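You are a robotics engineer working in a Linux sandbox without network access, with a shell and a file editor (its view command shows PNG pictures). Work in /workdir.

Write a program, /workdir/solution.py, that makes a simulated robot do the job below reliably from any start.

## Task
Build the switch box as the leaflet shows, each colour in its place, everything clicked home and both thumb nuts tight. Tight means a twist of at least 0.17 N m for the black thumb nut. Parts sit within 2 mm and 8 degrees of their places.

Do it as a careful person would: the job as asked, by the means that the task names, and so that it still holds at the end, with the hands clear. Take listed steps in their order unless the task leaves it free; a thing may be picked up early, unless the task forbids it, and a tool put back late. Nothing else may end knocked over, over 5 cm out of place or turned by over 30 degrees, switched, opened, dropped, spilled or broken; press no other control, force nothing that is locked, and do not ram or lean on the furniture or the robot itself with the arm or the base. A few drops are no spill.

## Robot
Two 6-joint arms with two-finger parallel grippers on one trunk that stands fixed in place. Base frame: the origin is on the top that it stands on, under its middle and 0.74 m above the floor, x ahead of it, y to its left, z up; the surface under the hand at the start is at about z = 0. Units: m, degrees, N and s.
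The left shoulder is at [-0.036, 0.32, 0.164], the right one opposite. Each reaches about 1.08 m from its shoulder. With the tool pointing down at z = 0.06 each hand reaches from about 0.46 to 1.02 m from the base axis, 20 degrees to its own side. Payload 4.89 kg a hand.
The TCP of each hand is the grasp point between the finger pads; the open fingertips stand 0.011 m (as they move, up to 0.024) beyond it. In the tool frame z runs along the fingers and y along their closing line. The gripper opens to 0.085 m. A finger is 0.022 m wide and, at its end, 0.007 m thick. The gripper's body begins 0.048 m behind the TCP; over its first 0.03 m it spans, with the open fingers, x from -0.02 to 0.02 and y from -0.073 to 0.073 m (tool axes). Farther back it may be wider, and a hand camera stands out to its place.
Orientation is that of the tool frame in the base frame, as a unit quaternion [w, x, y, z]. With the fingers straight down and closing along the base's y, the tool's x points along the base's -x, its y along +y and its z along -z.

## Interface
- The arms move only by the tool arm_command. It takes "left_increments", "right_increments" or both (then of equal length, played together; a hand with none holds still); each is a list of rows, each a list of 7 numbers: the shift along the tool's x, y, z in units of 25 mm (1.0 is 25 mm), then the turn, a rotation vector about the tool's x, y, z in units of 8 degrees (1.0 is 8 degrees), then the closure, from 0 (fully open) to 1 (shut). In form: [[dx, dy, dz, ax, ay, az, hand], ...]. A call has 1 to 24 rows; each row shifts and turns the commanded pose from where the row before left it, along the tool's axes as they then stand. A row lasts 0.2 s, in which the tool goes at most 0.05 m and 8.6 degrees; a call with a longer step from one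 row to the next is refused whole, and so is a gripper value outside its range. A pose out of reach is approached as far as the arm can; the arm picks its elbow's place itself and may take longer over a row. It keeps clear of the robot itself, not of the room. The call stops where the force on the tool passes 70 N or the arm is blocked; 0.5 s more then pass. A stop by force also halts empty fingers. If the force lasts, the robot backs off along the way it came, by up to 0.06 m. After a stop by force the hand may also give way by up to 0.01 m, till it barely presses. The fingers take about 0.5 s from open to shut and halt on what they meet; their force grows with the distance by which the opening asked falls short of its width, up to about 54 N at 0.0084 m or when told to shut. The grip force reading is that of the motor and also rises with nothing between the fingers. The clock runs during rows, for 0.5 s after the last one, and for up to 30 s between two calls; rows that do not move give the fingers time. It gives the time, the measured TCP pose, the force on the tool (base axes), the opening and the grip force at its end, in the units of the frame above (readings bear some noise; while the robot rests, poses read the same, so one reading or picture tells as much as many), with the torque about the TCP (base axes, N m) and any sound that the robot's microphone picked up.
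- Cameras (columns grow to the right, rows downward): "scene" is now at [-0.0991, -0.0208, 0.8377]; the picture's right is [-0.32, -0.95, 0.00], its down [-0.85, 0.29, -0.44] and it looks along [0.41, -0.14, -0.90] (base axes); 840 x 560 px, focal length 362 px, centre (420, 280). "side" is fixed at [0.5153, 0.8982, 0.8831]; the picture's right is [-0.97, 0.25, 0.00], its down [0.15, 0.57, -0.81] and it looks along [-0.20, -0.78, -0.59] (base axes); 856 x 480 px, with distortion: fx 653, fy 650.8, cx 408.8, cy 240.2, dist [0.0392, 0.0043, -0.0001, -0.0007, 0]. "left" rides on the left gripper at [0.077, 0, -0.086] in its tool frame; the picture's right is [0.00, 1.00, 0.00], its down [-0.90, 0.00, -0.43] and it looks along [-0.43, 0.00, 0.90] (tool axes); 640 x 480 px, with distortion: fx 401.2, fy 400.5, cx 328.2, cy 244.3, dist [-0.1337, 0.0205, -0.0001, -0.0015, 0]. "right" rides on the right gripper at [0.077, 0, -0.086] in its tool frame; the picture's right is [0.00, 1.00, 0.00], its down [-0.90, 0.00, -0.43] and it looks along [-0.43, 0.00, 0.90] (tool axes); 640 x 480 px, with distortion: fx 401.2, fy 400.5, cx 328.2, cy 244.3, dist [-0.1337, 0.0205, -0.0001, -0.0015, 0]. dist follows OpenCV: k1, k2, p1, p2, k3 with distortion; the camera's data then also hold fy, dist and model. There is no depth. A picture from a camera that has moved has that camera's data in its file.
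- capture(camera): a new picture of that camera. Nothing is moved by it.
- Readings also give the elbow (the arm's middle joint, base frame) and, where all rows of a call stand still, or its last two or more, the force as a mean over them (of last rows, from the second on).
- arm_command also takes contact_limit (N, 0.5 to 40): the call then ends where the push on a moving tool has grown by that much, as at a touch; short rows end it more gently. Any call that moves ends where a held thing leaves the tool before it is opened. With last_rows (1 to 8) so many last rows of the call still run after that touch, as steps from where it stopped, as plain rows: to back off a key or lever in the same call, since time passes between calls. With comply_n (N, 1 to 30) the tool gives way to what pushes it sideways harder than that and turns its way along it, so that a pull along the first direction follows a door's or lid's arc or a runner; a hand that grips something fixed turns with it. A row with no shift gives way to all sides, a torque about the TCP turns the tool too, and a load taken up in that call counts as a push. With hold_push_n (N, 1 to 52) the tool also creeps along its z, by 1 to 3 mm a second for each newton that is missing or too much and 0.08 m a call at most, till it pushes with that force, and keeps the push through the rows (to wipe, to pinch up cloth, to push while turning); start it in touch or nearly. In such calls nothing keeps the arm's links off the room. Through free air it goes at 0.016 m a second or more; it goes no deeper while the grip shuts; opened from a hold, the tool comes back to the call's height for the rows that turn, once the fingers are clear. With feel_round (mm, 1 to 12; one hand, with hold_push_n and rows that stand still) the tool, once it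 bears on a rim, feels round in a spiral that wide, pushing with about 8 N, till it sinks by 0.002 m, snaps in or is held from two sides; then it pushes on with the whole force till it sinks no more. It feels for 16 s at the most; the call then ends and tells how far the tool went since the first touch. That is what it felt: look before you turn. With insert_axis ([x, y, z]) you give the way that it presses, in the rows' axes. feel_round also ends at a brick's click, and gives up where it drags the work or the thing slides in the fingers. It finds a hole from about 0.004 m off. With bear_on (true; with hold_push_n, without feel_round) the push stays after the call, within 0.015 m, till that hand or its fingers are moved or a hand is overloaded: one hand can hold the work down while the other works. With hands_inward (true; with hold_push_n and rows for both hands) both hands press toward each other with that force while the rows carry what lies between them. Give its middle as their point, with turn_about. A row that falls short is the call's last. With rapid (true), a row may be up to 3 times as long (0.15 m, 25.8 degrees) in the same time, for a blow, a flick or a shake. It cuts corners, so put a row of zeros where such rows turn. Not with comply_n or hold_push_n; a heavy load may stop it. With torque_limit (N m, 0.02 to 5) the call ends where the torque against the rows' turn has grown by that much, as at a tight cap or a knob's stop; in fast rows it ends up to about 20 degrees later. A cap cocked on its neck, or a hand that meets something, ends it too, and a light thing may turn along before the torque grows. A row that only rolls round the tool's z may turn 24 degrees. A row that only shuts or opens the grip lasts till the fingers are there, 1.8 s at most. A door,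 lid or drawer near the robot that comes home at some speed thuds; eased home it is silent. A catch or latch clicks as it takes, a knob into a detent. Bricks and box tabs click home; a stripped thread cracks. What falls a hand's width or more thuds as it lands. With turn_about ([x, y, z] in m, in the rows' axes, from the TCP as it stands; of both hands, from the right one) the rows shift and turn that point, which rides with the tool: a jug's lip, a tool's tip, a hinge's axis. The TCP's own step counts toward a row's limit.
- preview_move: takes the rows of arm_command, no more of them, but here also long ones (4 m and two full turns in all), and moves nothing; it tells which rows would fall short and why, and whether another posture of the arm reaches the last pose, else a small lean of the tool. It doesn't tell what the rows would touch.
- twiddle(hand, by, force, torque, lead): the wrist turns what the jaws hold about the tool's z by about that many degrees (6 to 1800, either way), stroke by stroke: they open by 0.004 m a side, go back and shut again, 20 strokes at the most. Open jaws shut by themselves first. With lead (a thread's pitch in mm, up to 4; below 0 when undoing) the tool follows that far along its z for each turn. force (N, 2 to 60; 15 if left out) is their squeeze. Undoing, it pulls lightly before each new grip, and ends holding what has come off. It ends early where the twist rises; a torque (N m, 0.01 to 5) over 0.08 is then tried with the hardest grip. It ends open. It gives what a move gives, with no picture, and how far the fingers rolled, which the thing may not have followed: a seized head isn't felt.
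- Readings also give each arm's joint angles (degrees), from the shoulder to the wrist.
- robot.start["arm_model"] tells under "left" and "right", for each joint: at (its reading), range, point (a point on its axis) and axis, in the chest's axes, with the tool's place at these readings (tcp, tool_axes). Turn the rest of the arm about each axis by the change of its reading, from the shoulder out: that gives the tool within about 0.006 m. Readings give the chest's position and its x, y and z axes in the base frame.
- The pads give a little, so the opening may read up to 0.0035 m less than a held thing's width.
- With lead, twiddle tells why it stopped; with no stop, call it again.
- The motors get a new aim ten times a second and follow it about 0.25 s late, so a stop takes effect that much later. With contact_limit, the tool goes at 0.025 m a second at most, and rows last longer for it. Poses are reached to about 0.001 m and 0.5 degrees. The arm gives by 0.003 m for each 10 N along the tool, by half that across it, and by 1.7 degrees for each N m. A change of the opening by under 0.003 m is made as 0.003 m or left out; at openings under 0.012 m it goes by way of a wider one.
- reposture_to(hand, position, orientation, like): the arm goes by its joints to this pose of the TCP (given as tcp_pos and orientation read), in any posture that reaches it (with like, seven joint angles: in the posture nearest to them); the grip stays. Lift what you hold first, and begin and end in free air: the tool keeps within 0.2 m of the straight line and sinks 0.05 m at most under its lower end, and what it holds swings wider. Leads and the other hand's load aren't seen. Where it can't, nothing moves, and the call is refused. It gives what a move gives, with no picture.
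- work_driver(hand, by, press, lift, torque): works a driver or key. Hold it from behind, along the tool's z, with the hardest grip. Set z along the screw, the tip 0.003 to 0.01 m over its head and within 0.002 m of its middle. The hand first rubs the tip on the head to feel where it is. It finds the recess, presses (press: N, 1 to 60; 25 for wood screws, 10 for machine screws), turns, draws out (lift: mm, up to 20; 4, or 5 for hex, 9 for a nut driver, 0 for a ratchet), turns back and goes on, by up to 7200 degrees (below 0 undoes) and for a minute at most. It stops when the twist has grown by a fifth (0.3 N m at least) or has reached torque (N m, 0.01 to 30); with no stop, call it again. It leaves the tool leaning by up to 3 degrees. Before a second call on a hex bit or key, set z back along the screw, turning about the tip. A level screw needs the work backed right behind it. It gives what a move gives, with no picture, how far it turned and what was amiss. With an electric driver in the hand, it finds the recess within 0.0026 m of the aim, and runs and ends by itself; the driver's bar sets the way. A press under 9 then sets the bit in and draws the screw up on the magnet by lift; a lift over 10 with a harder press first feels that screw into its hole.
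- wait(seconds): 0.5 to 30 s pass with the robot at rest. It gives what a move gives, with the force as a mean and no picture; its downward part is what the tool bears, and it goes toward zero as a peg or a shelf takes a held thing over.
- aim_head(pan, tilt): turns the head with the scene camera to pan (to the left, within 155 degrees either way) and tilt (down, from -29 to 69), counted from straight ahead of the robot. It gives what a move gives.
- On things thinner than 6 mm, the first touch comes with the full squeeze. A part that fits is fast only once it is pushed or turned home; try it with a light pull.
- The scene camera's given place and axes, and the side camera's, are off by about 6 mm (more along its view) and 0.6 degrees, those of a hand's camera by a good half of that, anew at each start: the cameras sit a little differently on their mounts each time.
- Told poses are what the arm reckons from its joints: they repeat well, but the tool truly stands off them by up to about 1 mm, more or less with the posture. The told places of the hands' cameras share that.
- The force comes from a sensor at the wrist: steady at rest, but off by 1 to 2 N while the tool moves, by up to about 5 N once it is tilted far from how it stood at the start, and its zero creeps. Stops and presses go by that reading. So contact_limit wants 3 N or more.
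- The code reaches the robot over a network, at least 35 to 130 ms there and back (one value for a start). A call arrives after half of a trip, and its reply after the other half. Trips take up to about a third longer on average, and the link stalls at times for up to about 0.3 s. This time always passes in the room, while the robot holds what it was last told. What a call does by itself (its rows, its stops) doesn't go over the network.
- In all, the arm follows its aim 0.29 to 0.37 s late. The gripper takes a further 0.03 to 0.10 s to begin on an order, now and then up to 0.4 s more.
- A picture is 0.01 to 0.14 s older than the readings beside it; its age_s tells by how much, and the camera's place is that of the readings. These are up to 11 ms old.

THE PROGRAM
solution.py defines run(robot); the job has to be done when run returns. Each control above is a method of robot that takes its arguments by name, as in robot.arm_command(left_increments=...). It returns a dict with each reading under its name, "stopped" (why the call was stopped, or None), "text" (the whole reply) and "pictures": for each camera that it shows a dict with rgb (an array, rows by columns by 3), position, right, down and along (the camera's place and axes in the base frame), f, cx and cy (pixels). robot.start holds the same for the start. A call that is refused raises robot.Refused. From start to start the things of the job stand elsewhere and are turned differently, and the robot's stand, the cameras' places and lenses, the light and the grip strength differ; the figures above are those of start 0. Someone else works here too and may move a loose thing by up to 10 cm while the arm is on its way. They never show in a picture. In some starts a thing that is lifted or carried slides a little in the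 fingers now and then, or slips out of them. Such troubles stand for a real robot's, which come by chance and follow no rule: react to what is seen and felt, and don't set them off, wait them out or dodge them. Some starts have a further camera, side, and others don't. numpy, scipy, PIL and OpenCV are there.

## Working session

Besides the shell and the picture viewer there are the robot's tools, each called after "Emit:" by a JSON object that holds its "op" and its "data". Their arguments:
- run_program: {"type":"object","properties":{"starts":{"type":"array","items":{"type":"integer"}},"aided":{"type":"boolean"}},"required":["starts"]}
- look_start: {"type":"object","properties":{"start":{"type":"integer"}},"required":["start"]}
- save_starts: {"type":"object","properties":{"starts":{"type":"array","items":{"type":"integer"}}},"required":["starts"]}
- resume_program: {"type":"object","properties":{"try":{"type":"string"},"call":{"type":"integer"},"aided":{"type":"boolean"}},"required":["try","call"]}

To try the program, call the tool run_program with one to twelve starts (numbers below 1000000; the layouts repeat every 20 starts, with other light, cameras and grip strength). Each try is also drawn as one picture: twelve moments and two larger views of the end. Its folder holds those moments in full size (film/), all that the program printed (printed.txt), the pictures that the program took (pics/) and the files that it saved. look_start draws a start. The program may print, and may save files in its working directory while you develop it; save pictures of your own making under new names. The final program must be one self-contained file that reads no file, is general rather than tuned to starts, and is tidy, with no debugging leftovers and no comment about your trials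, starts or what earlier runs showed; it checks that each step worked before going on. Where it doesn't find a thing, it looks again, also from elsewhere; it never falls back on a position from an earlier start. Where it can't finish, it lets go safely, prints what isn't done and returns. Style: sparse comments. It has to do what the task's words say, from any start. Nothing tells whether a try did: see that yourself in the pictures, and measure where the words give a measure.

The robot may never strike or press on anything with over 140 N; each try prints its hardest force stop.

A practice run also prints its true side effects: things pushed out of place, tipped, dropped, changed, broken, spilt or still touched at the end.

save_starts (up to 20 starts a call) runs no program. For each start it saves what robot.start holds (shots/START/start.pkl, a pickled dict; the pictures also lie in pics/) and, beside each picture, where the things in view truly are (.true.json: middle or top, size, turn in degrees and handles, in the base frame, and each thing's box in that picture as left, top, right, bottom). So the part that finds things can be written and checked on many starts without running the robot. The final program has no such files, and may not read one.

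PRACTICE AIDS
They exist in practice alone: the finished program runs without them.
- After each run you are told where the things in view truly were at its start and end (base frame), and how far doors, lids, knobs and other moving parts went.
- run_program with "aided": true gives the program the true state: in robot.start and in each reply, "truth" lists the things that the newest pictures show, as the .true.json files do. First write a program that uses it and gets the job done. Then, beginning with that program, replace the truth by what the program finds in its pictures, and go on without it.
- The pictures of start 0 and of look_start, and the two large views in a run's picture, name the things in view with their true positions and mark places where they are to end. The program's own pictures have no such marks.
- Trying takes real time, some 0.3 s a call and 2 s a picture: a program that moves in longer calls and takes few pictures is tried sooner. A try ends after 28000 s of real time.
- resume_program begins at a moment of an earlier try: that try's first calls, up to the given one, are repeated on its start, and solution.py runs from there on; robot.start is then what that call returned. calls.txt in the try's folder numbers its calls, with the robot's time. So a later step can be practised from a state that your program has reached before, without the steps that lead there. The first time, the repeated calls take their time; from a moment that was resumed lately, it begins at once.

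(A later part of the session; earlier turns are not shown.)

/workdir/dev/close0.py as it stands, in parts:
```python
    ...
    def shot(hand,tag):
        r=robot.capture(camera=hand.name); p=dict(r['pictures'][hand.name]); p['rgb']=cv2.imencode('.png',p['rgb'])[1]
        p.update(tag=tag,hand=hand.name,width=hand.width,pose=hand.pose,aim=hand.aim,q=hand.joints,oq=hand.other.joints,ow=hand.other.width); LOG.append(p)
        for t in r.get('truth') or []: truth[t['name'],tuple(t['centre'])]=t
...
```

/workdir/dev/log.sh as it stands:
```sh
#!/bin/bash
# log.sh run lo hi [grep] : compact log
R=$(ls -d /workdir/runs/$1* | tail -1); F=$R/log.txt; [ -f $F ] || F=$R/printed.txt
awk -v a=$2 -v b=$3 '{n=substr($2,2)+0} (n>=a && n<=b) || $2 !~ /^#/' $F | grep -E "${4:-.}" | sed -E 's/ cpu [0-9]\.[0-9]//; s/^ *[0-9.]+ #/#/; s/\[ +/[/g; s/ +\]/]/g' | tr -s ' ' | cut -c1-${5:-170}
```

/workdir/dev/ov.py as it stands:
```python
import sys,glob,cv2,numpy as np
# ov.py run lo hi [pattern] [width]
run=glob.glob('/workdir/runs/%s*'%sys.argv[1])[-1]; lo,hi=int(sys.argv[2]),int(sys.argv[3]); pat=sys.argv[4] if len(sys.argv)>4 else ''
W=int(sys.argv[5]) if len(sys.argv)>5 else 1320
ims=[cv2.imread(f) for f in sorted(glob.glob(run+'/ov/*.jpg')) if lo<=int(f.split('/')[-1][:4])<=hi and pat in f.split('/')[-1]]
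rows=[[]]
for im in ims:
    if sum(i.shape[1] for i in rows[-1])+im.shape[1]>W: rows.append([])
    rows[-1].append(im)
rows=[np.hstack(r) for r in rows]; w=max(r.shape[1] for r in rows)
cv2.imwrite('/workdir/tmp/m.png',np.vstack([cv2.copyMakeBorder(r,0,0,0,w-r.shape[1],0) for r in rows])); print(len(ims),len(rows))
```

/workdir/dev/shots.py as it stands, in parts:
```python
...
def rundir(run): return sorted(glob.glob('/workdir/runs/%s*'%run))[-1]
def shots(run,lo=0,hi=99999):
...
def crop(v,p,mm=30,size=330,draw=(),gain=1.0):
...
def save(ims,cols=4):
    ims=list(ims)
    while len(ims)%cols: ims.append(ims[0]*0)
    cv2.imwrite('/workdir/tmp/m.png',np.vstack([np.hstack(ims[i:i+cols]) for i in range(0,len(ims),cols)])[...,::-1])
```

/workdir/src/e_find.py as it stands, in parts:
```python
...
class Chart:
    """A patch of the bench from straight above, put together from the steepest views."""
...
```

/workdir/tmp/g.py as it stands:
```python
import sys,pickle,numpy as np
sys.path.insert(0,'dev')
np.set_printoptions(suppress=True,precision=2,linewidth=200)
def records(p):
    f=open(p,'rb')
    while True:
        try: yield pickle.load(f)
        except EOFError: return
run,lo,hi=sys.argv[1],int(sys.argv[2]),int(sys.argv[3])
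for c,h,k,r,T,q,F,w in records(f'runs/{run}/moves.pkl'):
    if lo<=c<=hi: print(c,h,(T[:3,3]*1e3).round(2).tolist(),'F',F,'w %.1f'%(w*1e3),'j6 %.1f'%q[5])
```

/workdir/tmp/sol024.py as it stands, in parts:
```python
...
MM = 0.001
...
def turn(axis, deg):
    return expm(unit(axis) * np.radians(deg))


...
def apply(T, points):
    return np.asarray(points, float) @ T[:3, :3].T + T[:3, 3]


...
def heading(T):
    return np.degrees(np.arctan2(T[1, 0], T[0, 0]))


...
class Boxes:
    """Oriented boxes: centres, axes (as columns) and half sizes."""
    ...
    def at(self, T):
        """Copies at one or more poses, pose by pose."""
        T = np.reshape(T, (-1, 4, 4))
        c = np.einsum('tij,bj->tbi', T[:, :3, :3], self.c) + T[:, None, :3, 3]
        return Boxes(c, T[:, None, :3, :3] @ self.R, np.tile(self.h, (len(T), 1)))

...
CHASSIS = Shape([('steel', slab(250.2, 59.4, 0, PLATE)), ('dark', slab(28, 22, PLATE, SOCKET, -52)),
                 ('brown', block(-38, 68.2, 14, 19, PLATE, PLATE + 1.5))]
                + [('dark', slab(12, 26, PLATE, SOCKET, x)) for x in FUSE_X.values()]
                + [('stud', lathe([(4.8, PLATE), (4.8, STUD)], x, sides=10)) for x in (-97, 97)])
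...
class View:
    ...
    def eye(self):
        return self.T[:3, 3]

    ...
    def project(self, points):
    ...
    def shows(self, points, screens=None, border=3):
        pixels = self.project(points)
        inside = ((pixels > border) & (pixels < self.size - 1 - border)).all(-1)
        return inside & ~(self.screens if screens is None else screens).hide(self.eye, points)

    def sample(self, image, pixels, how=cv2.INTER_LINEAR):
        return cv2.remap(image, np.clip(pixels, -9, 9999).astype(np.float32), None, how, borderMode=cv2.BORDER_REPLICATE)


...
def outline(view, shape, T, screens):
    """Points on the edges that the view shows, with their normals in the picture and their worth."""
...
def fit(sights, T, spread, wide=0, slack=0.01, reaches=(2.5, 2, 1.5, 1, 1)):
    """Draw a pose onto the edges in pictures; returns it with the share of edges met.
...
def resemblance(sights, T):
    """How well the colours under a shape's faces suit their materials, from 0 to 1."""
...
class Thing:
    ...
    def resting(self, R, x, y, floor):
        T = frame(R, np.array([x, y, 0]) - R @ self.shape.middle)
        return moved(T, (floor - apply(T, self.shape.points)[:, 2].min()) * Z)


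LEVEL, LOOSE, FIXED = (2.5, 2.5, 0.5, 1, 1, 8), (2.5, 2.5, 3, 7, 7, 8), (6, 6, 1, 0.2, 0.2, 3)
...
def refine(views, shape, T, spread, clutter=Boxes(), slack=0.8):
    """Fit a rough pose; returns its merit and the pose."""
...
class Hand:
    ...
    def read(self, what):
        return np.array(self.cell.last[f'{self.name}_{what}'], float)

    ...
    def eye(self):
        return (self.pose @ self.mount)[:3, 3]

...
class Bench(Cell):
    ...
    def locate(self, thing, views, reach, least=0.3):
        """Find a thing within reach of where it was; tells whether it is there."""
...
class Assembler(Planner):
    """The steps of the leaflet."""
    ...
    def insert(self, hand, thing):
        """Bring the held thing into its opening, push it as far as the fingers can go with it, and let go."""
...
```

View /workdir/tmp/m.png

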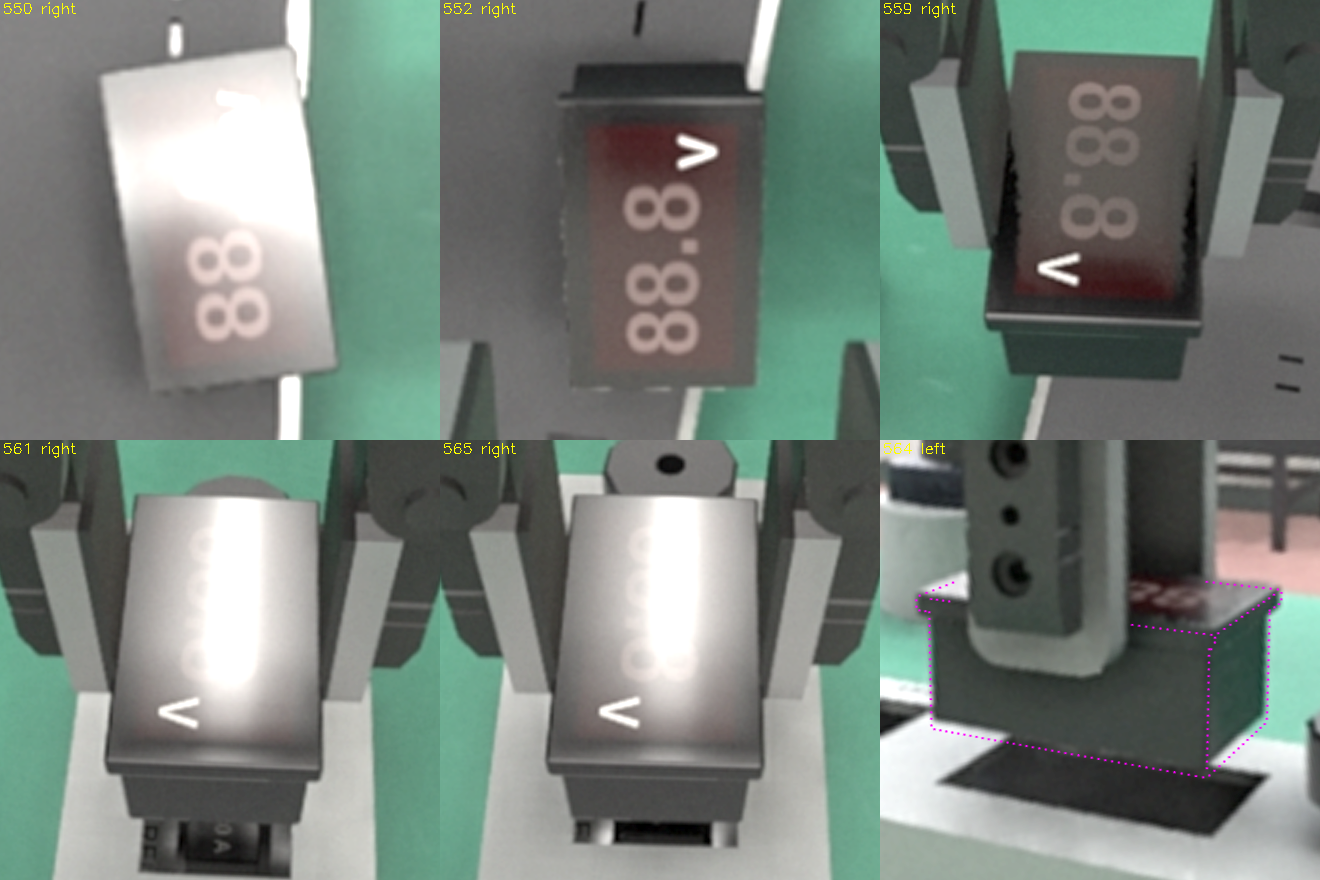

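```bash
cd /workdir; cat dev/shots.py; cat > dev/pic.py <<'E'
# pic.py run lo hi thing_index|x,y,z [radius px] : crops round a thing with its model
import sys; sys.path.insert(0,'/workdir/dev')
from shots import *
E
```

```text
import pickle,glob,cv2,numpy as np,sys
code=''.join(open(f).read() for f in sorted(glob.glob('/workdir/src/[a-z]_*.py'))); open('/workdir/tmp/all.py','w').write(code)
exec(compile(code,'/workdir/tmp/all.py','exec'))
np.set_printoptions(suppress=True,precision=2,linewidth=200)
def records(f):
    with open(f,'rb') as h:
        while True:
            try: yield pickle.load(h)
            except EOFError: return
def rundir(run): return sorted(glob.glob('/workdir/runs/%s*'%run))[-1]
def shots(run,lo=0,hi=99999):
    out=[]
    for r in records(rundir(run)+'/shots.pkl'):
        if lo<=r['call']<=hi:
            v=View.__new__(View); v.__dict__.update(r['view']); v.screens=Boxes(**r['view']['screens']); v.rgb=cv2.imdecode(r['png'],1); v.call=r['call']; v.hand=r['hand']
            v.things=[Thing('chassis',CHASSIS),Thing('cover',COVER,seat=(0,0,PLATE)),Thing('tray',TRAY)]+make_parts()
            for t,(T,g,p) in zip(v.things,r['things']):
                t.T,t.grip,t.placed=T,g,p
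                for h in r['hands']:
                    if h[4]==t.name: t.T=h[0]@g
            v.hands=r['hands']; v.by={t.name:t for t in v.things}; out.append(v)
    return out
def crop(v,p,mm=30,size=330,draw=(),gain=1.0):
    c=v.project(p); r=mm*.401/norm(v.eye-p); sc=size/2/r
    up=v.project(p+.001*Z)-c; a=np.arctan2(up[0],-up[1]) if abs(unit(v.eye-p)[2])<.9 else 0
    R=np.array([[np.cos(a),np.sin(a)],[-np.sin(a),np.cos(a)]])*sc; M=np.c_[R,size/2-R@c]
    im=cv2.warpAffine(v.rgb,M,(size,size),flags=cv2.INTER_CUBIC); im=np.clip(255*(im*(gain*120/v.mat[1])/255)**.8,0,255).astype(np.uint8)
    for shape,T in draw:
        q,_,w=outline(v,shape,T,v.screens)
        for x in (v.project(apply(T,q))@R.T+M[:,2])*16: cv2.circle(im,(int(x[0]),int(x[1])),9,(255,0,255),-1,cv2.LINE_AA,4)
    cv2.putText(im,'%d %s'%(v.call,v.hand),(2,13),0,.5,(255,255,0),1); return im
def save(ims,cols=4):
    ims=list(ims)
    while len(ims)%cols: ims.append(ims[0]*0)
    cv2.imwrite('/workdir/tmp/m.png',np.vstack([np.hstack(ims[i:i+cols]) for i in range(0,len(ims),cols)])[...,::-1])
```

```bash
cd /workdir; cat > dev/pic.py <<'E'
# pic.py run lo hi 'thing name'|x,y,z(mm) [mm] [max] [draw 0/1]: crops round a thing with its model
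import sys; sys.path.insert(0,'/workdir/dev')
from shots import *
a=sys.argv; vs=shots(a[1],int(a[2]),int(a[3])); mm=float(a[5]) if len(a)>5 else 30; n=int(a[6]) if len(a)>6 else 8; dr=len(a)<=7 or a[7]=='1'
ims=[]
for v in vs:
    if ',' in a[4]: p=np.array(eval(a[4]))*MM; d=()
    else:
        t=v.by[a[4]]
        if t.T is None: continue
        p=t.centre; d=[(t.shape,t.T)]*dr
    if v.shows(p[None],Boxes())[0]: ims.append(crop(v,p,mm,draw=d))
save(ims[:n]); print(len(ims))
E
rm tmp/m.png; python3 dev/pic.py 024_start45 1610 1650 'yellow lamp' 45 8
```

```text
6
```

View /workdir/tmp/m.png

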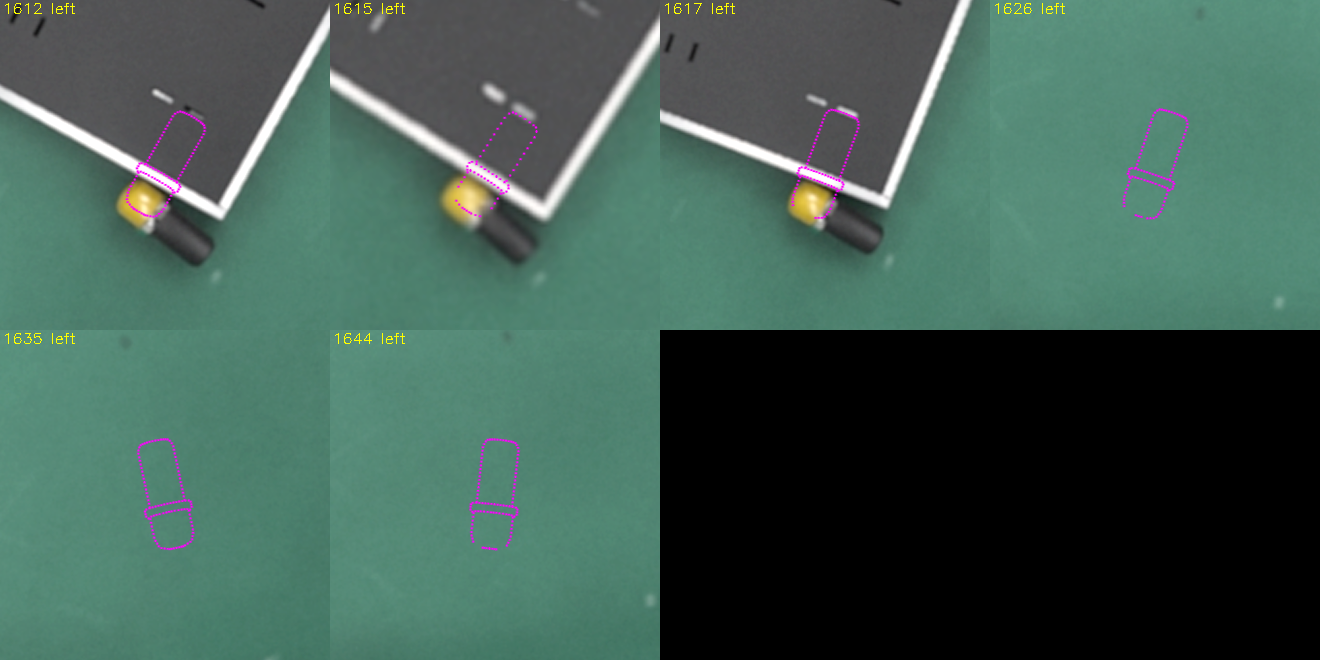

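```bash
cd /workdir; export OMP_NUM_THREADS=1 OPENBLAS_NUM_THREADS=1; sed -n '/def match/,/^class Thing/p' src/e_find.py; cat >> dev/shots.py <<'E'
class Stub:
    class Refused(Exception): pass
def bench(run,v):
    """An Assembler in the state of this shot."""
    start=pickle.load(open('/workdir/shots/0/start.pkl','rb')); r=Stub(); r.start=start; b=Assembler(r)
    st=pickle.load(open(sorted(glob.glob(rundir(run)+'/state*.pkl'))[0],'rb'))
    b.furniture=Boxes(**st['furniture']); b.mat=Chart.__new__(Chart); b.mat.__dict__.update(st['mat']); b.last=dict(start)
    for t,s in zip(b.things,v.things): t.T,t.grip,t.placed=s.T,s.grip,s.placed
    for h,(T,w,q,mount,load) in zip(b.hands,v.hands):
        b.last.update({h.name+'_tcp_pos':T[:3,3],h.name+'_orientation':np.roll(Rotation.from_matrix(T[:3,:3]).as_quat(),1),h.name+'_grip_width':w,h.name+'_joint angles':np.insert(q,2,0)})
        h.aim,h.mount,h.load=T,mount,next((t for t in b.things if t.name==load),None)
    b.by={t.name:t for t in b.things}; return b
E
cat > tmp/t.py <<'E'
exec(open('/workdir/dev/shots.py').read())
v=shots('024_start45',1612,1612)[0]; b=bench('024_start45',v); t=b.by['yellow lamp']
print(t.centre*1e3, b.tray.T[:3,3]*1e3, heading(b.tray.T))
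_m=Chart.match
def m(self,*a):
    r=_m(self,*a); print(np.array(r)*[1,1e3,1e3,1]); return r
Chart.match=m
_c=candidates
def candidates(*a):
    r=_c(*a)
    for merit,T in r: print('%.2f'%merit,apply(T,t.shape.middle)*1e3,T[:3,2])
    return r
b.locate(t,[v],0.03)
E
ls shots | head -3; python3 tmp/t.py
```

```text
    def match(self, shape, stance, yaws, count, where=True):
        """The best places for a shape in this stance: score, x, y and turn about the vertical."""
        n = int(shape.radius / self.pitch) + 3
        grid = np.moveaxis(np.mgrid[-3 * n - 1:3 * n + 2, -3 * n - 1:3 * n + 2], 0, -1).reshape(-1, 2) * self.pitch / 3
        faces = shape.cast(shape.middle + np.c_[grid, np.ones(len(grid))] @ stance, np.tile(-stance[2], (len(grid), 1)))
        names = shape.materials[faces].reshape(6 * n + 3, -1)
        materials = [m for m in sorted(set(names.flat)) if m]
        weights = np.array([(names == m).sum() for m in materials]) ** 0.4
        best, turns = np.full(self.size, -99, np.float32), np.zeros(self.size)
        for yaw in yaws:
            spin = cv2.getRotationMatrix2D((3 * n + 1, 3 * n + 1), float(yaw), 1)
            masks = [cv2.resize(cv2.warpAffine(np.float32(names == m), spin, names.shape), (2 * n + 1,) * 2, interpolation=cv2.INTER_AREA)
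                     for m in materials]
            field = edge_field(np.dstack(masks), 0.2)
            score = np.log(np.maximum(self.correlate(self.edges, field) / np.hypot(*field).sum(), 0.02))
            for m, mask, weight in zip(materials, masks, weights / weights.sum()):
                score += 1.5 * weight * np.log(abs(self.correlate([self.spectrum(m)], [mask / mask.sum()])) + 0.05)
            score = np.roll(score, (n, n), (0, 1))
            turns[score > best] = yaw
            best = np.maximum(best, score)
        peaks = np.argwhere((best == ndimage.maximum_filter(best, max(3, n // 2))) & self.seen & where)
        peaks = peaks[np.argsort(-best[tuple(peaks.T)])[:count]]
        return [(np.exp(best[i, j]), *self.points[i, j, :2], turns[i, j]) for i, j in peaks]


class Thing:
0
1
10
[271.32 -35.25   6.01] [ 321.09 -138.19    0.37] 89.98695987169991
[[  0.3  263.32 -23.25 180.  ]
 [  0.15 272.32 -33.25 270.  ]
 [  0.11 272.32 -13.25  90.  ]
 [  0.06 259.32 -35.25 270.  ]
 [  0.04 252.32 -24.25   0.  ]]
[[  0.2  271.32 -22.25   0.  ]
 [  0.02 260.32 -38.25   0.  ]
 [  0.01 283.32 -25.25   0.  ]
 [  0.01 254.32 -24.25   0.  ]
 [  0.01 297.32 -38.25   0.  ]]
0.27 [263.27 -23.94   6.06] [0.99 0.11 0.11]
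0.24 [263.31 -23.9    5.55] [0.99 0.11 0.12]
0.24 [263.11 -24.81   6.56] [1.   0.02 0.07]
0.15 [271.7  -24.37  14.28] [ 0. -0.  1.]
0.08 [271.34 -24.8   14.39] [0.02 0.25 0.97]
0.04 [272.02 -22.17  14.55] [0.03 0.49 0.87]
0.25 [270.8  -34.75   6.09] [-0.02  0.99  0.1 ]
0.28 [271.15 -34.98  19.41] [-0.02  0.99  0.1 ]
0.18 [271.8  -31.87   6.52] [ 0.06  0.98 -0.2 ]
0.20 [271.8  -37.     9.82] [-0.15  0.9  -0.4 ]
0.03 [272.76 -15.59   6.03] [-0.07 -0.99  0.1 ]
```

```bash
cd /workdir; export OMP_NUM_THREADS=1 OPENBLAS_NUM_THREADS=1; cat runs/01[67]*/log.txt runs/024*/log.txt | grep -E "#[0-9]+ +spot [a-z]+ [0-9.]+$" | awk '{k=substr($4,2); v[k]=v[k]" "$5} END{for(k in v) print k, v[k]}' | python3 -c "
import sys,numpy as np
for l in sys.stdin:
    a=l.split(); x=np.array(a[1:],float); print(a[0],len(x),np.percentile(x,[5,10,25,50,75,95]).round(2))
"; cat > tmp/t.py <<'E'
exec(open('/workdir/dev/shots.py').read())
ims=[]
for v in shots('024_start45',1612,1617):
    b=bench('024_start45',v); t=b.by['yellow lamp']
    for T0 in (t.resting(turn(Z,180)@turn(Y,-84),.2633,-.0239,0), t.resting(turn(Z,270)@turn(Y,-84),.271,-.035,.013)):
        for cl in (Boxes(),b.tray.shape.boxes.at(b.tray.T)):
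            m,T=refine([v],t.shape,T0,LEVEL,cl); r=resemblance([(v,t.shape,np.eye(4),v.screens+cl)],T); print(v.call,'%.2f share %.2f res %.2f'%(m,m/r,r),apply(T,t.shape.middle)*1e3)
        ims.append(crop(v,apply(T,t.shape.middle),22,440,draw=[(t.shape,T)]))
save(ims,3)
E
python3 tmp/t.py
```

```text
rocker 18 [0.46 0.48 0.52 0.55 0.58 0.64]
nut 42 [0.   0.01 0.14 0.26 0.59 0.68]
relay 7 [0.59 0.59 0.61 0.64 0.68 0.68]
meter 5 [0.49 0.49 0.49 0.59 0.62 0.64]
lamp 151 [0.   0.   0.   0.35 0.43 0.55]
fuse 91 [0.05 0.31 0.42 0.68 0.78 0.84]
1612 0.27 share 0.49 res 0.55 [263.27 -23.97   6.06]
1612 0.27 share 0.49 res 0.55 [263.27 -23.97   6.06]
1612 0.29 share 0.42 res 0.70 [271.09 -35.05  19.04]
1612 0.29 share 0.42 res 0.70 [271.09 -35.05  19.04]
1615 0.32 share 0.64 res 0.49 [264.62 -24.95   6.07]
1615 0.32 share 0.64 res 0.49 [264.62 -24.95   6.07]
1615 0.36 share 0.51 res 0.70 [272.08 -35.37  19.06]
1615 0.36 share 0.51 res 0.70 [272.08 -35.37  19.06]
1617 0.26 share 0.49 res 0.54 [263.6  -23.95   6.03]
1617 0.28 share 0.53 res 0.53 [264.06 -24.9    6.04]
1617 0.33 share 0.45 res 0.72 [271.82 -35.35  19.02]
1617 0.33 share 0.45 res 0.72 [271.82 -35.35  19.02]cat: 'runs/01[67]*/log.txt': No such file or directory
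```

View /workdir/tmp/m.png

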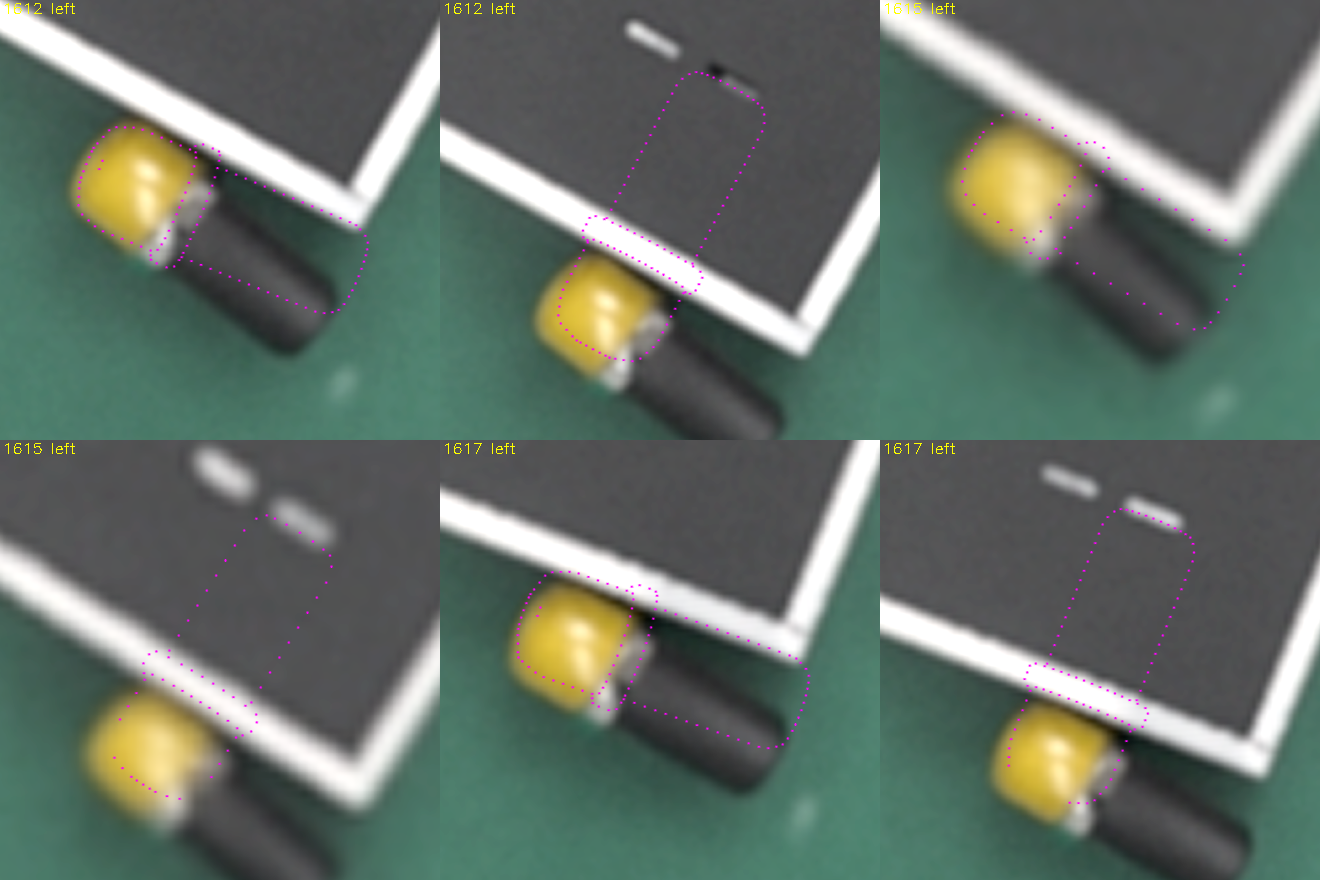

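```bash
cd /workdir; export OMP_NUM_THREADS=1 OPENBLAS_NUM_THREADS=1; cat > tmp/t.py <<'E'
exec(open('/workdir/dev/shots.py').read())
_steps=steps
def steps(view,pixels,normals,reach):
    places,clear=_steps(view,pixels,normals,reach)
    if getattr(view,'known',None) is not None:
        clear=clear*view.sample(view.known,pixels[:,None]+places[...,None]*normals[:,None])
    return places,clear
def mask(v,stand):
    T,s=fit([(v,stand.shape,np.eye(4),v.screens)],stand.T,(2,2,1,.2,.2,1),6)
    p,_,w=outline(v,stand.shape,T,v.screens); im=np.ones(v.rgb.shape[:2],np.float32)
    for q in v.project(apply(T,p)): cv2.circle(im,(int(q[0]*16),int(q[1]*16)),32,0.2,-1,8,4)
    print('tray share %.2f'%s,len(p)); return im
ims=[]
for v in shots('024_start45',1612,1617):
    b=bench('024_start45',v); t=b.by['yellow lamp']
    for m in (0,1):
        v.known=mask(v,b.tray) if m else None
        for yaw,x,y,z in ((180,.2633,-.0239,0),(165,.263,-.021,0),(195,.263,-.021,0),(270,.271,-.035,.013)):
            merit,T=refine([v],t.shape,t.resting(turn(Z,yaw)@turn(Y,-84),x,y,z),LEVEL); r=resemblance([(v,t.shape,np.eye(4),v.screens)],T); print(v.call,m,yaw,'%.2f share %.2f res %.2f'%(merit,merit/r,r),apply(T,t.shape.middle)*1e3,T[:2,2])
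E
python3 tmp/t.py
```

```text
1612 0 180 0.27 share 0.49 res 0.55 [263.27 -23.97   6.06] [0.99 0.11]
1612 0 165 0.44 share 0.70 res 0.63 [263.46 -21.41   6.01] [ 0.98 -0.17]
1612 0 195 0.17 share 0.40 res 0.41 [265.43 -23.77   6.05] [0.98 0.14]
1612 0 270 0.29 share 0.42 res 0.70 [271.09 -35.05  19.04] [-0.02  0.99]
tray share 0.68 343
1612 1 180 0.26 share 0.48 res 0.55 [263.27 -23.95   6.06] [0.99 0.11]
1612 1 165 0.44 share 0.70 res 0.63 [263.47 -21.41   6.01] [ 0.98 -0.17]
1612 1 195 0.18 share 0.41 res 0.43 [265.26 -23.71   6.06] [0.99 0.13]
1612 1 270 0.20 share 0.36 res 0.56 [271.03 -32.83  19.05] [0.01 0.99]
1615 0 180 0.32 share 0.64 res 0.49 [264.62 -24.95   6.07] [0.99 0.01]
1615 0 165 0.31 share 0.62 res 0.50 [264.49 -22.44   6.07] [ 0.96 -0.24]
1615 0 195 0.29 share 0.56 res 0.52 [263.96 -24.39   6.06] [0.99 0.09]
1615 0 270 0.36 share 0.51 res 0.70 [272.08 -35.37  19.06] [0.   0.99]
tray share 0.98 456
1615 1 180 0.29 share 0.54 res 0.55 [264.23 -21.17   6.07] [ 0.99 -0.03]
1615 1 165 0.28 share 0.55 res 0.51 [264.44 -22.13   6.07] [ 0.97 -0.21]
1615 1 195 0.11 share 0.42 res 0.25 [264.   -17.47   6.07] [0.95 0.31]
1615 1 270 0.13 share 0.21 res 0.61 [271.15 -33.67  19.07] [0.08 0.99]
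1617 0 180 0.26 share 0.49 res 0.54 [263.6  -23.95   6.03] [0.99 0.12]
1617 0 165 0.37 share 0.61 res 0.61 [263.92 -21.64   6.03] [ 0.98 -0.18]
1617 0 195 0.14 share 0.39 res 0.37 [266.41 -24.39   6.07] [0.96 0.27]
1617 0 270 0.33 share 0.45 res 0.72 [271.82 -35.35  19.02] [0.01 0.99]
tray share 0.93 372
1617 1 180 0.39 share 0.63 res 0.61 [263.9  -21.7    6.03] [ 0.98 -0.17]
1617 1 165 0.37 share 0.62 res 0.61 [263.93 -21.65   6.03] [ 0.98 -0.18]
1617 1 195 0.16 share 0.34 res 0.47 [265.31 -21.62   6.06] [0.97 0.23]
1617 1 270 0.12 share 0.30 res 0.38 [272.1  -31.4   19.08] [0.02 0.99]
```

```bash
cd /workdir; export OMP_NUM_THREADS=1 OPENBLAS_NUM_THREADS=1; dev/log.sh 024_start42 115 140 | head -14;  dev/log.sh 024_start42 178 250 | grep -v -E "register|pick_up" | head -40; python3 tmp/g.py 024_start42 121 127;  python3 tmp/g.py 024_start42 184 199; python3 dev/ov.py 024_start42 115 245 confirm
```

```text
#115 bear 6.2:21(0,1) 5.1:28(1,0) 4.2:27(1,2) 1.4:26(1,4)* 1.4:1(-0,-1)
#117 ===== yellow fuse [135. -111. 2.]
#117 any_pick yellow fuse -> pick right w18.2 o29.2 tilt0 p[-6.4 -0. 22.9]
#119 spot yfuse 0.69
#119 any_pick yellow fuse -> pick right w18.2 o29.2 tilt0 p[-6.4 -0. 22.9]
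#121 confirm True merit 0.69 0.71 change [-0. 0. 0.1] at [136.2 -111.2 2.3] low 0.2 up [1. -0. 0.05]
#127 pick_up yellow fuse TROUBLE the grip missed
#127 SETBACK yellow fuse the grip missed
#127 recover yellow fuse -> None
#127 ===== yellow fuse [136. -111. 2.]
#127 any_pick yellow fuse -> pick right w18.2 o29.2 tilt0 p[-7.2 -0. 22.9]
#129 spot yfuse 0.00
#129 locate yellow fuse -> False
#129 spot yfuse 0.65
#178 ===== brown fuse [371. 7. 2.]
#178 any_pick brown fuse -> pick left w18.2 o29.2 tilt0 p[6.4 0. 22.9]
#181 spot bfuse 0.76
#181 any_pick brown fuse -> pick left w18.2 o29.2 tilt0 p[6.4 0. 22.9]
#183 confirm True merit 0.76 0.71 change [-0.4 0.3 0.1] at [371.5 8.4 2.2] low 0.0 up [1. 0. 0.05]
#189 SETBACK brown fuse the grip missed
#189 recover brown fuse -> None
#189 ===== brown fuse [372. 8. 2.]
#189 any_pick brown fuse -> pick left w18.2 o29.2 tilt0 p[6.4 0. 22.9]
#191 spot bfuse 0.76
#191 any_pick brown fuse -> pick left w18.2 o29.2 tilt0 p[1.8 0. 22.9]
#193 confirm True merit 0.76 0.69 change [-0. -0.1 0.1] at [365.2 0.3 2.2] low 0.0 up [1. 0. 0.05]
#199 SETBACK brown fuse the grip missed
#199 recover brown fuse -> None
#199 ===== brown fuse [365. 0. 2.]
#199 any_pick brown fuse -> pick left w18.2 o29.2 tilt0 p[1.8 0. 22.9]
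#201 spot bfuse 0.81
#201 any_pick brown fuse -> pick left w18.8 o23.8 tilt0 p[-16.1 0. 22.8]
#203 confirm True merit 0.81 0.64 change [-0.2 0.2 0.1] at [354.7 -8.8 2.2] low 0.0 up [1. -0. 0.06]
#210 gauge left 1 merit 0.55 change [-0.09 0.06 0.11 0.2 -0.35 -0.31] w 19.1
#210 suits left brown fuse -> False
#210 meeting left brown fuse -> None
#210 hand_over left brown fuse -> False
#215 put_down left -> None
#215 any_pick brown fuse -> pick left w18.2 o29.2 tilt0 p[6.4 0. 22.9]
#217 spot bfuse 0.78
#217 any_pick brown fuse -> pick left w18.2 o29.2 tilt0 p[-8. -0. 22.9]
#219 confirm True merit 0.78 0.55 change [0.8 -0.3 0.] at [405.5 54.6 2.1] low 0.0 up [1. -0. 0.05]
#225 SETBACK brown fuse the grip missed
#225 recover brown fuse -> None
#225 ===== brown fuse [405. 55. 2.]
#225 any_pick brown fuse -> pick left w18.2 o29.2 tilt0 p[7.2 0. 22.9]
#227 spot bfuse 0.84
#227 any_pick brown fuse -> pick right w18.2 o29.2 tilt0 p[-6.4 -0. 22.9]
#231 spot bfuse 0.79
#231 any_pick brown fuse -> pick right w18.2 o29.2 tilt0 p[-6.4 -0. 22.9]
#233 confirm True merit 0.79 0.63 change [0. 0. 0.] at [401.3 47.9 2.2] low 0.0 up [1. -0. 0.05]
#240 gauge right 1 merit 0.56 change [0.06 0. -0.27 0.03 -1.49 -0.02] w 18.5
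#240 suits right brown fuse -> False
#244 gauge right 2 merit 0.65 change [-0.03 -0.01 -0.19 -0.14 1.1 0.29] w 18.5
122 right [130.2, -118.9, 54.8] F [0.3 0.5 1.2] w 28.8 j6 1.2
123 right [130.0, -118.1, 30.7] F [0.1 0.5 1. ] w 28.8 j6 1.3
124 right [130.4, -118.3, 25.6] F [0.2 0.1 0.7] w 28.8 j6 2.1
125 right [130.4, -118.3, 25.6] F [-0.1 -0.2  0.7] w 0.0 j6 2.1
126 right [130.4, -118.3, 25.5] F [-0.1 -0.3  0.1] w 28.8 j6 2.1
127 right [130.3, -118.4, 75.4] F [-0.5  1.  -0.2] w 28.8 j6 2.1
184 left [378.8, 2.4, 54.1] F [-0.3  0.2  0.7] w 28.8 j6 1.3
185 left [379.5, 2.2, 30.2] F [-0.7  0.   0.1] w 28.8 j6 1.3
186 left [379.2, 3.4, 25.4] F [-0.4 -0.4  0.8] w 28.8 j6 1.1
187 left [378.6, 3.1, 26.9] F [-1.2  3.7  6.4] w 0.0 j6 1.1
188 left [378.6, 3.0, 26.9] F [-0.1  0.1  0.1] w 28.8 j6 1.1
189 left [379.0, 3.0, 74.8] F [-0.4  0.6 -0.7] w 28.8 j6 1.1
190 left [411.0, -25.7, 105.7] F [-1.1  0.2  0.1] w 84.7 j6 -7.5
192 left [368.5, -2.0, 70.6] F [ 0.  -0.1  0.1] w 29.7 j6 -2.9
194 left [368.6, -2.7, 54.6] F [-1.2 -0.4  0.3] w 29.7 j6 -2.6
195 left [368.4, -2.5, 29.7] F [-0.5 -0.3  0.2] w 29.7 j6 -2.6
196 left [368.6, -2.5, 25.6] F [-0.9  0.3  0.4] w 29.7 j6 -2.6
197 left [368.5, -2.1, 26.8] F [-0.3  1.3  5.6] w 0.0 j6 -3.1
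198 left [368.5, -2.0, 27.4] F [-0.6 -0.4  0.4] w 28.8 j6 -3.1
199 left [368.6, -2.9, 75.7] F [0.1 0.2 0.2] w 28.8 j6 -3.0
7 4
```

View /workdir/tmp/m.png

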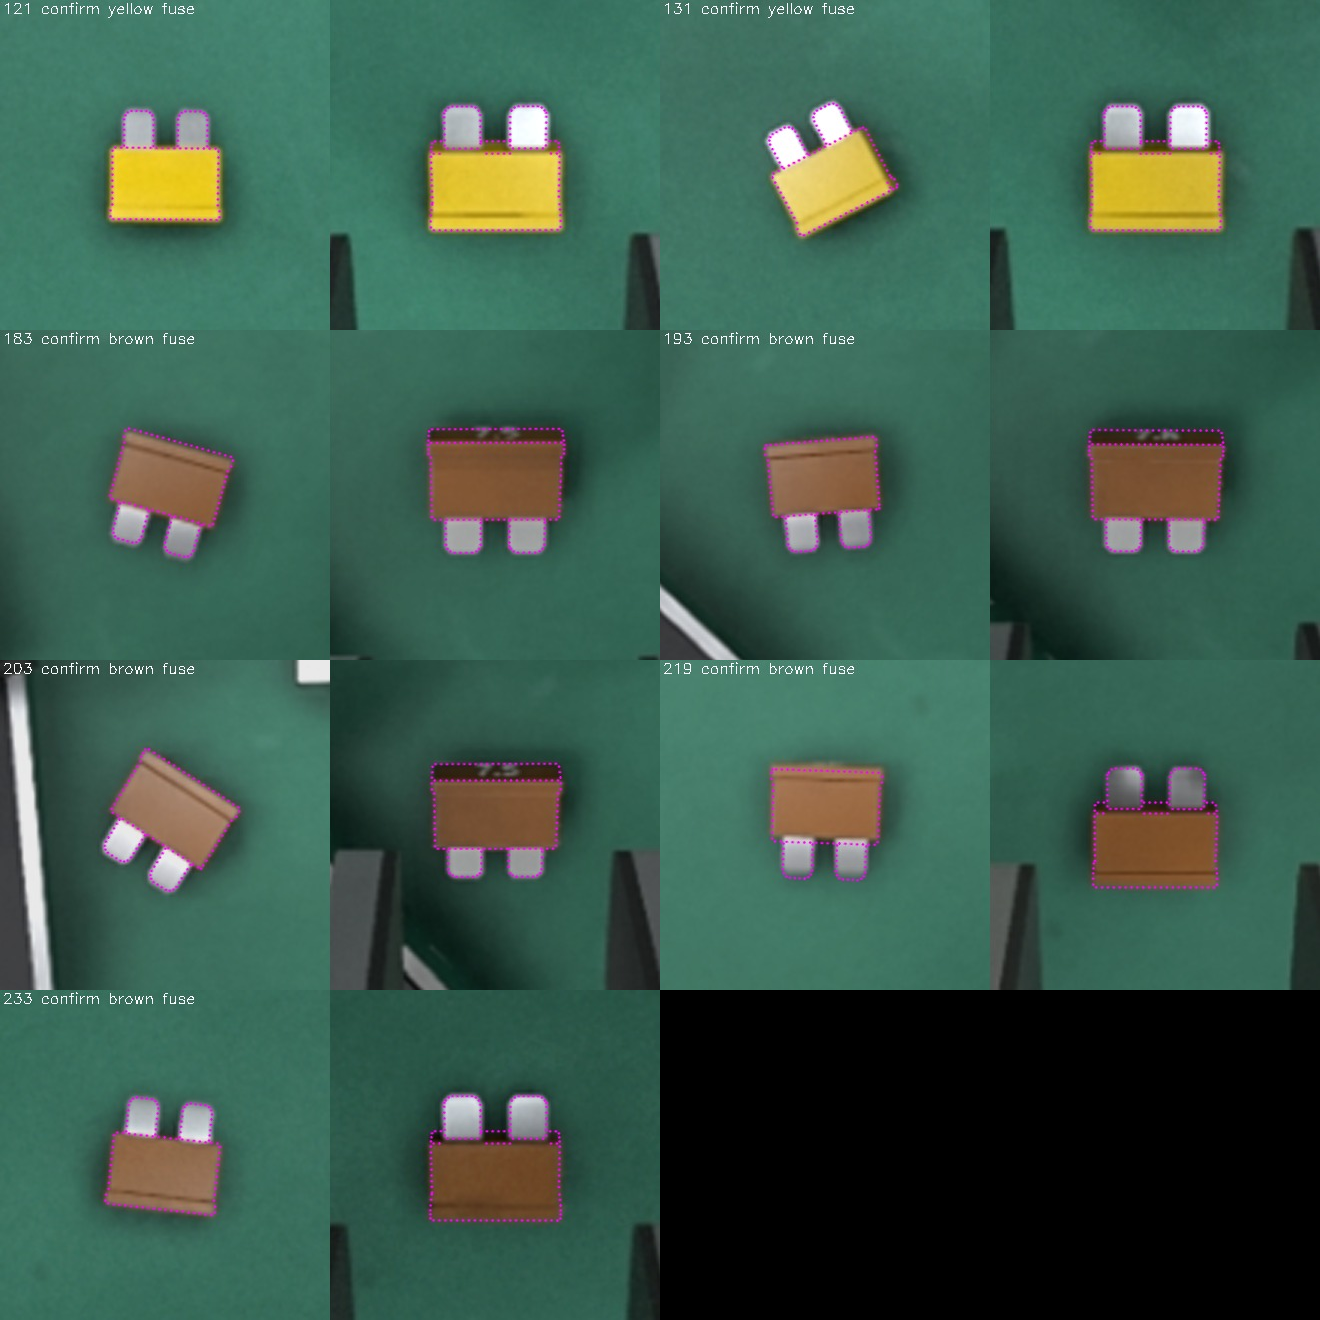

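```bash
cd /workdir; export OMP_NUM_THREADS=1 OPENBLAS_NUM_THREADS=1; F="grep -v -E register|pick_up|any_pick|spot"; dev/log.sh 024_start49 186 260 | $F | head -24; echo; dev/log.sh 024_start48 88 132 | $F | head -20; echo; dev/log.sh 024_start55 185 330 | $F | head -50
```

```text
#187 left 6.66 side [-0.44 0.22] F [0.7 -0.5 -0.5]
#189 yields left -> True
#189 enter left yellow fuse -> True
#192 ! heard: snap
#193 bear 6.5:21(1,-1) 5.2:26(0,-4) 2.1:25(3,-1)* 1.6:-3(0,-0)
#195 ===== brown fuse [369. -53. 16.]
#201 confirm True merit 0.55 0.22 change [0.2 -0. 0.1] at [369. -52.8 16.4] low 7.1 up [-0. 0. 1.]
#207 ! stopped in row 1 (left hand): the held thing left the tool; the commanded pose is now the measured one
#207 SETBACK brown fuse it slipped out of the fingers
#211 search brown fuse -> None
#211 recover brown fuse -> None
#211 ===== brown fuse [369. -53. 16.]
#215 confirm True merit 0.62 0.39 change [0.2 -0.1 0.8] at [368.9 -53.4 16.2] low 6.8 up [-0.02 0. 1.]
#221 ! stopped in row 1 (right hand): the held thing left the tool; the commanded pose is now the measured one
#221 SETBACK brown fuse it slipped out of the fingers
#225 search brown fuse -> None
#225 recover brown fuse -> None
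#225 ===== brown fuse [369. -56. 16.]
#229 confirm True merit 0.75 0.29 change [0.1 -0.1 0.3] at [369.2 -55.7 16.6] low 7.3 up [0. -0. 1.]
#236 gauge right 1 merit 0.37 change [0.57 0.5 2.86 -2.6 -2.8 1.31] w 5.1
#238 gauge right 1 merit 0.35 change [0.1 -0.03 0. 0.08 0.07 -0.06] w 5.1
#243 gauge right 2 merit 0.38 change [1.6 -0.04 -1.92 -0.46 7.67 -0.24] w 5.1
#247 left 7.38 side [-0.03 0.76] F [-0.6 0.7 0.7]
#249 yields right -> False

#90 confirm True merit 0.65 0.69 change [-0.1 0.1 0.1] at [433.6 67.6 2.2] low 0.0 up [1. 0. 0.05]
#97 gauge right 1 merit 0.62 change [0.21 -0.05 -0.54 0.22 0.32 -0.06] w 18.4
#97 suits right red fuse -> False
#102 gauge right 2 merit 0.65 change [0.13 0.01 -0.23 0.03 1.19 0.01] w 18.4
#107 hand_over right red fuse -> True
#108 gauge left 1 merit 0.35 change [-0.11 -0.06 0.06 0.03 0.33 -0.16] w 5.3
#109 ! stopped in row 9 (left hand): the held thing left the tool; the commanded pose is now the measured one heard: thud
#109 drive left TROUBLE it slipped out of the fingers
#109 SETBACK red fuse it slipped out of the fingers
#113 search red fuse -> None
#113 recover red fuse -> None
#113 ===== red fuse [268. 121. 16.]
#118 drive right -> False
#118 step_aside right -> False
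#130 drag red fuse right -> None
#132 locate red fuse -> False
#132 SETBACK red fuse no way to grip it
#132 recover red fuse -> None
#132 ===== red fuse [264. 124. 7.]
#132 SETBACK red fuse no way to grip it

#185 left 6.96 side [-0.25 -0.16] F [0.3 -0.7 -0.1]
#187 yields left -> True
#187 enter left yellow fuse -> True
#191 bear 6.5:20(1,-0) 4.7:25(3,-1) 4.7:32(1,0) 4.7:-0(3,1)
#202 ! heard: snap
#203 bear 6.5:1(0,-0) 5.4:9(-2,0) 5.3:19(-1,-0) 5.1:28(2,-0) 5.1:36(-0,-0) 5.0:39(-1,-0) 2.0:34(3,-0)* 2.5:2(0,-0)
#203 left -0.52 side [-0.04 -0.13] F [-0.1 -0.2 1.7]
#203 press left yellow fuse -> False
#204 ===== brown fuse [370. 38. 2.]
#209 confirm True merit 0.68 0.59 change [-0.2 0.1 0.4] at [370.3 38.1 2.5] low 0.4 up [1. 0. 0.05]
#215 ! stopped in row 1 (left hand): the held thing left the tool; the commanded pose is now the measured one
#215 SETBACK brown fuse it slipped out of the fingers
#220 search brown fuse -> None
#220 recover brown fuse -> None
#220 ===== brown fuse [344. 64. 2.]
#224 confirm True merit 0.68 0.49 change [-0.2 0. 1.7] at [344.3 63.9 4.] low 0.0 up [0.99 0.03 -0.14]
#224 adjusted brown fuse -> None
#228 confirm True merit 0.72 0.48 change [-0.2 0.1 1.1] at [344.2 63.8 3.4] low 1.2 up [1. 0. 0.05]
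#235 gauge left 1 merit 0.52 change [0.77 0.1 -1.79 0.38 -11.5 -0.17] w 19.2
#235 suits left brown fuse -> False
#235 meeting left brown fuse -> None
#235 hand_over left brown fuse -> False
#240 put_down left -> None
#244 confirm True merit 0.85 0.77 change [0.1 -0. 0.] at [193.8 -20.5 2.2] low 0.0 up [1. -0. 0.04]
#251 gauge left 1 merit 0.64 change [0.48 -0.01 -0.14 -0.13 0.79 -0.09] w 18.4
#251 suits left brown fuse -> False
#255 gauge left 2 merit 0.57 change [0.05 -0.02 -0.09 0.2 -0.95 -0.19] w 18.4
#260 hand_over left brown fuse -> True
#261 gauge right 1 merit 0.32 change [0.03 -0.07 -0.37 0.15 -0.5 -0.13] w 5.2
#263 drive left -> False
#263 step_aside left -> False
#265 gauge right 1 merit 0.37 change [0.18 -0.04 -0.3 0.13 0.25 -0.09] w 5.2
#270 gauge right 2 merit 0.36 change [-0.19 -0.02 0.24 0.02 0.06 -0.04] w 5.2
#274 left 7.18 side [0.32 0.25] F [-0.4 0.4 0.9]
#276 yields right -> True
#276 enter right brown fuse -> True
#280 bear 6.6:21(0,0) 5.1:25(2,2) 5.0:34(0,1) 5.0:1(1,-0)
#299 bear 6.7:1(-0,0) 5.7:9(-2,-1) 5.5:18(1,2) 5.2:28(0,2) 4.8:37(1,3) 4.8:40(-3,4) 4.6:41(3,1) 4.9:42(-2,0) 4.8:46(1,1) 4.2:49(-0,-2) 4.3:49(0,2) 4.3:49(1,0) 4.3:50(-3,2
#299 left 2.94 side [-0.68 0.34] F [-0.8 -1.6 3.3]
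#299 press right brown fuse -> False
#300 SETBACK brown fuse it is not home
#303 search brown fuse -> None
#303 recover brown fuse -> None
#303 ===== brown fuse [305. 25. 18.]
#307 confirm True merit 0.45 0.32 change [0. -1.2 2.5] at [305.3 23.5 19.9] low 10.6 up [0.09 0.01 1.]
#314 gauge right 1 merit 0.15 change [0. 0. 0. 0. 0. 0.] w 18.8
#314 suits right brown fuse -> False
#314 meeting right brown fuse -> None
#314 hand_over right brown fuse -> False
#319 put_down right -> None
```

```bash
cd /workdir; export OMP_NUM_THREADS=1 OPENBLAS_NUM_THREADS=1; dev/log.sh 024_start55 299 299 bear 500; dev/log.sh 024_start55 262 307 'register|spot'; python3 tmp/g.py 024_start49 203 207;  python3 tmp/g.py 024_start49 218 221; python3 tmp/g.py 024_start49 231 236; cat > tmp/t.py <<'E'
exec(open('/workdir/dev/shots.py').read())
ims=[]
for v in shots('024_start55',269,307):
    t=v.by['brown fuse']; ims.append(crop(v,t.centre,30,draw=[(CHASSIS,v.by['chassis'].T)]))
ims=ims[:5]
for v in shots('024_start48',113,132)[:3]:
    ims.append(crop(v,np.array([.265,.124,.007]),40))
save(ims)
E
python3 tmp/t.py
```

```text
#299 bear 6.7:1(-0,0) 5.7:9(-2,-1) 5.5:18(1,2) 5.2:28(0,2) 4.8:37(1,3) 4.8:40(-3,4) 4.6:41(3,1) 4.9:42(-2,0) 4.8:46(1,1) 4.2:49(-0,-2) 4.3:49(0,2) 4.3:49(1,0) 4.3:50(-3,2) 4.2:51(4,-1) 5.9:4(-1,-1)
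#265 register 0.76 [-0.13 -0.09 -0.15 0.06 0.11 0.03]
#270 register 0.81 [-0.05 0.11 0.11 -0.02 -0.01 -0.05]
#270 register 0.86 [0.1 -0.15 0.45 -0.53 -0.1 -0.19]
#303 spot bfuse 0.47
#305 spot bfuse 0.43
203 left [368.7, -53.1, 50.2] F [ 0.3  0.3 -0.4] w 16.0 j6 -44.6
204 left [368.8, -53.1, 45.1] F [ 0.1  0.4 -0.1] w 16.0 j6 -44.3
205 left [369.0, -53.1, 45.2] F [ 1.6  0.1 -0.3] w 5.1 j6 -44.4
206 left [369.0, -52.9, 45.7] F [  6.9  -6.4 -29. ] w 5.1 j6 -44.3
207 left [368.8, -52.5, 97.1] F [ 0.7  0.4 -0.3] w 0.0 j6 -44.3
218 right [369.8, -53.5, 44.4] F [0.1 0.9 0.2] w 16.0 j6 121.1
219 right [369.8, -53.6, 44.3] F [-0.4  0.8  0.4] w 4.8 j6 121.2
220 right [369.1, -54.3, 45.4] F [  6.4   4.  -28.8] w 5.1 j6 121.1
221 right [369.5, -53.6, 96.1] F [-0.6  0.3 -0.4] w 0.0 j6 121.2
231 right [369.9, -55.6, 50.8] F [0.4 0.7 0.8] w 16.0 j6 121.4
232 right [368.4, -55.8, 44.5] F [0.1 0.4 0.3] w 16.0 j6 121.7
233 right [368.5, -55.8, 44.6] F [0.6 0.8 0.6] w 5.1 j6 121.7
234 right [368.5, -56.0, 45.4] F [  8.1   6.1 -30. ] w 5.1 j6 121.6
235 right [368.2, -55.5, 96.3] F [-0.3  0.2 -0.9] w 5.1 j6 121.7
```

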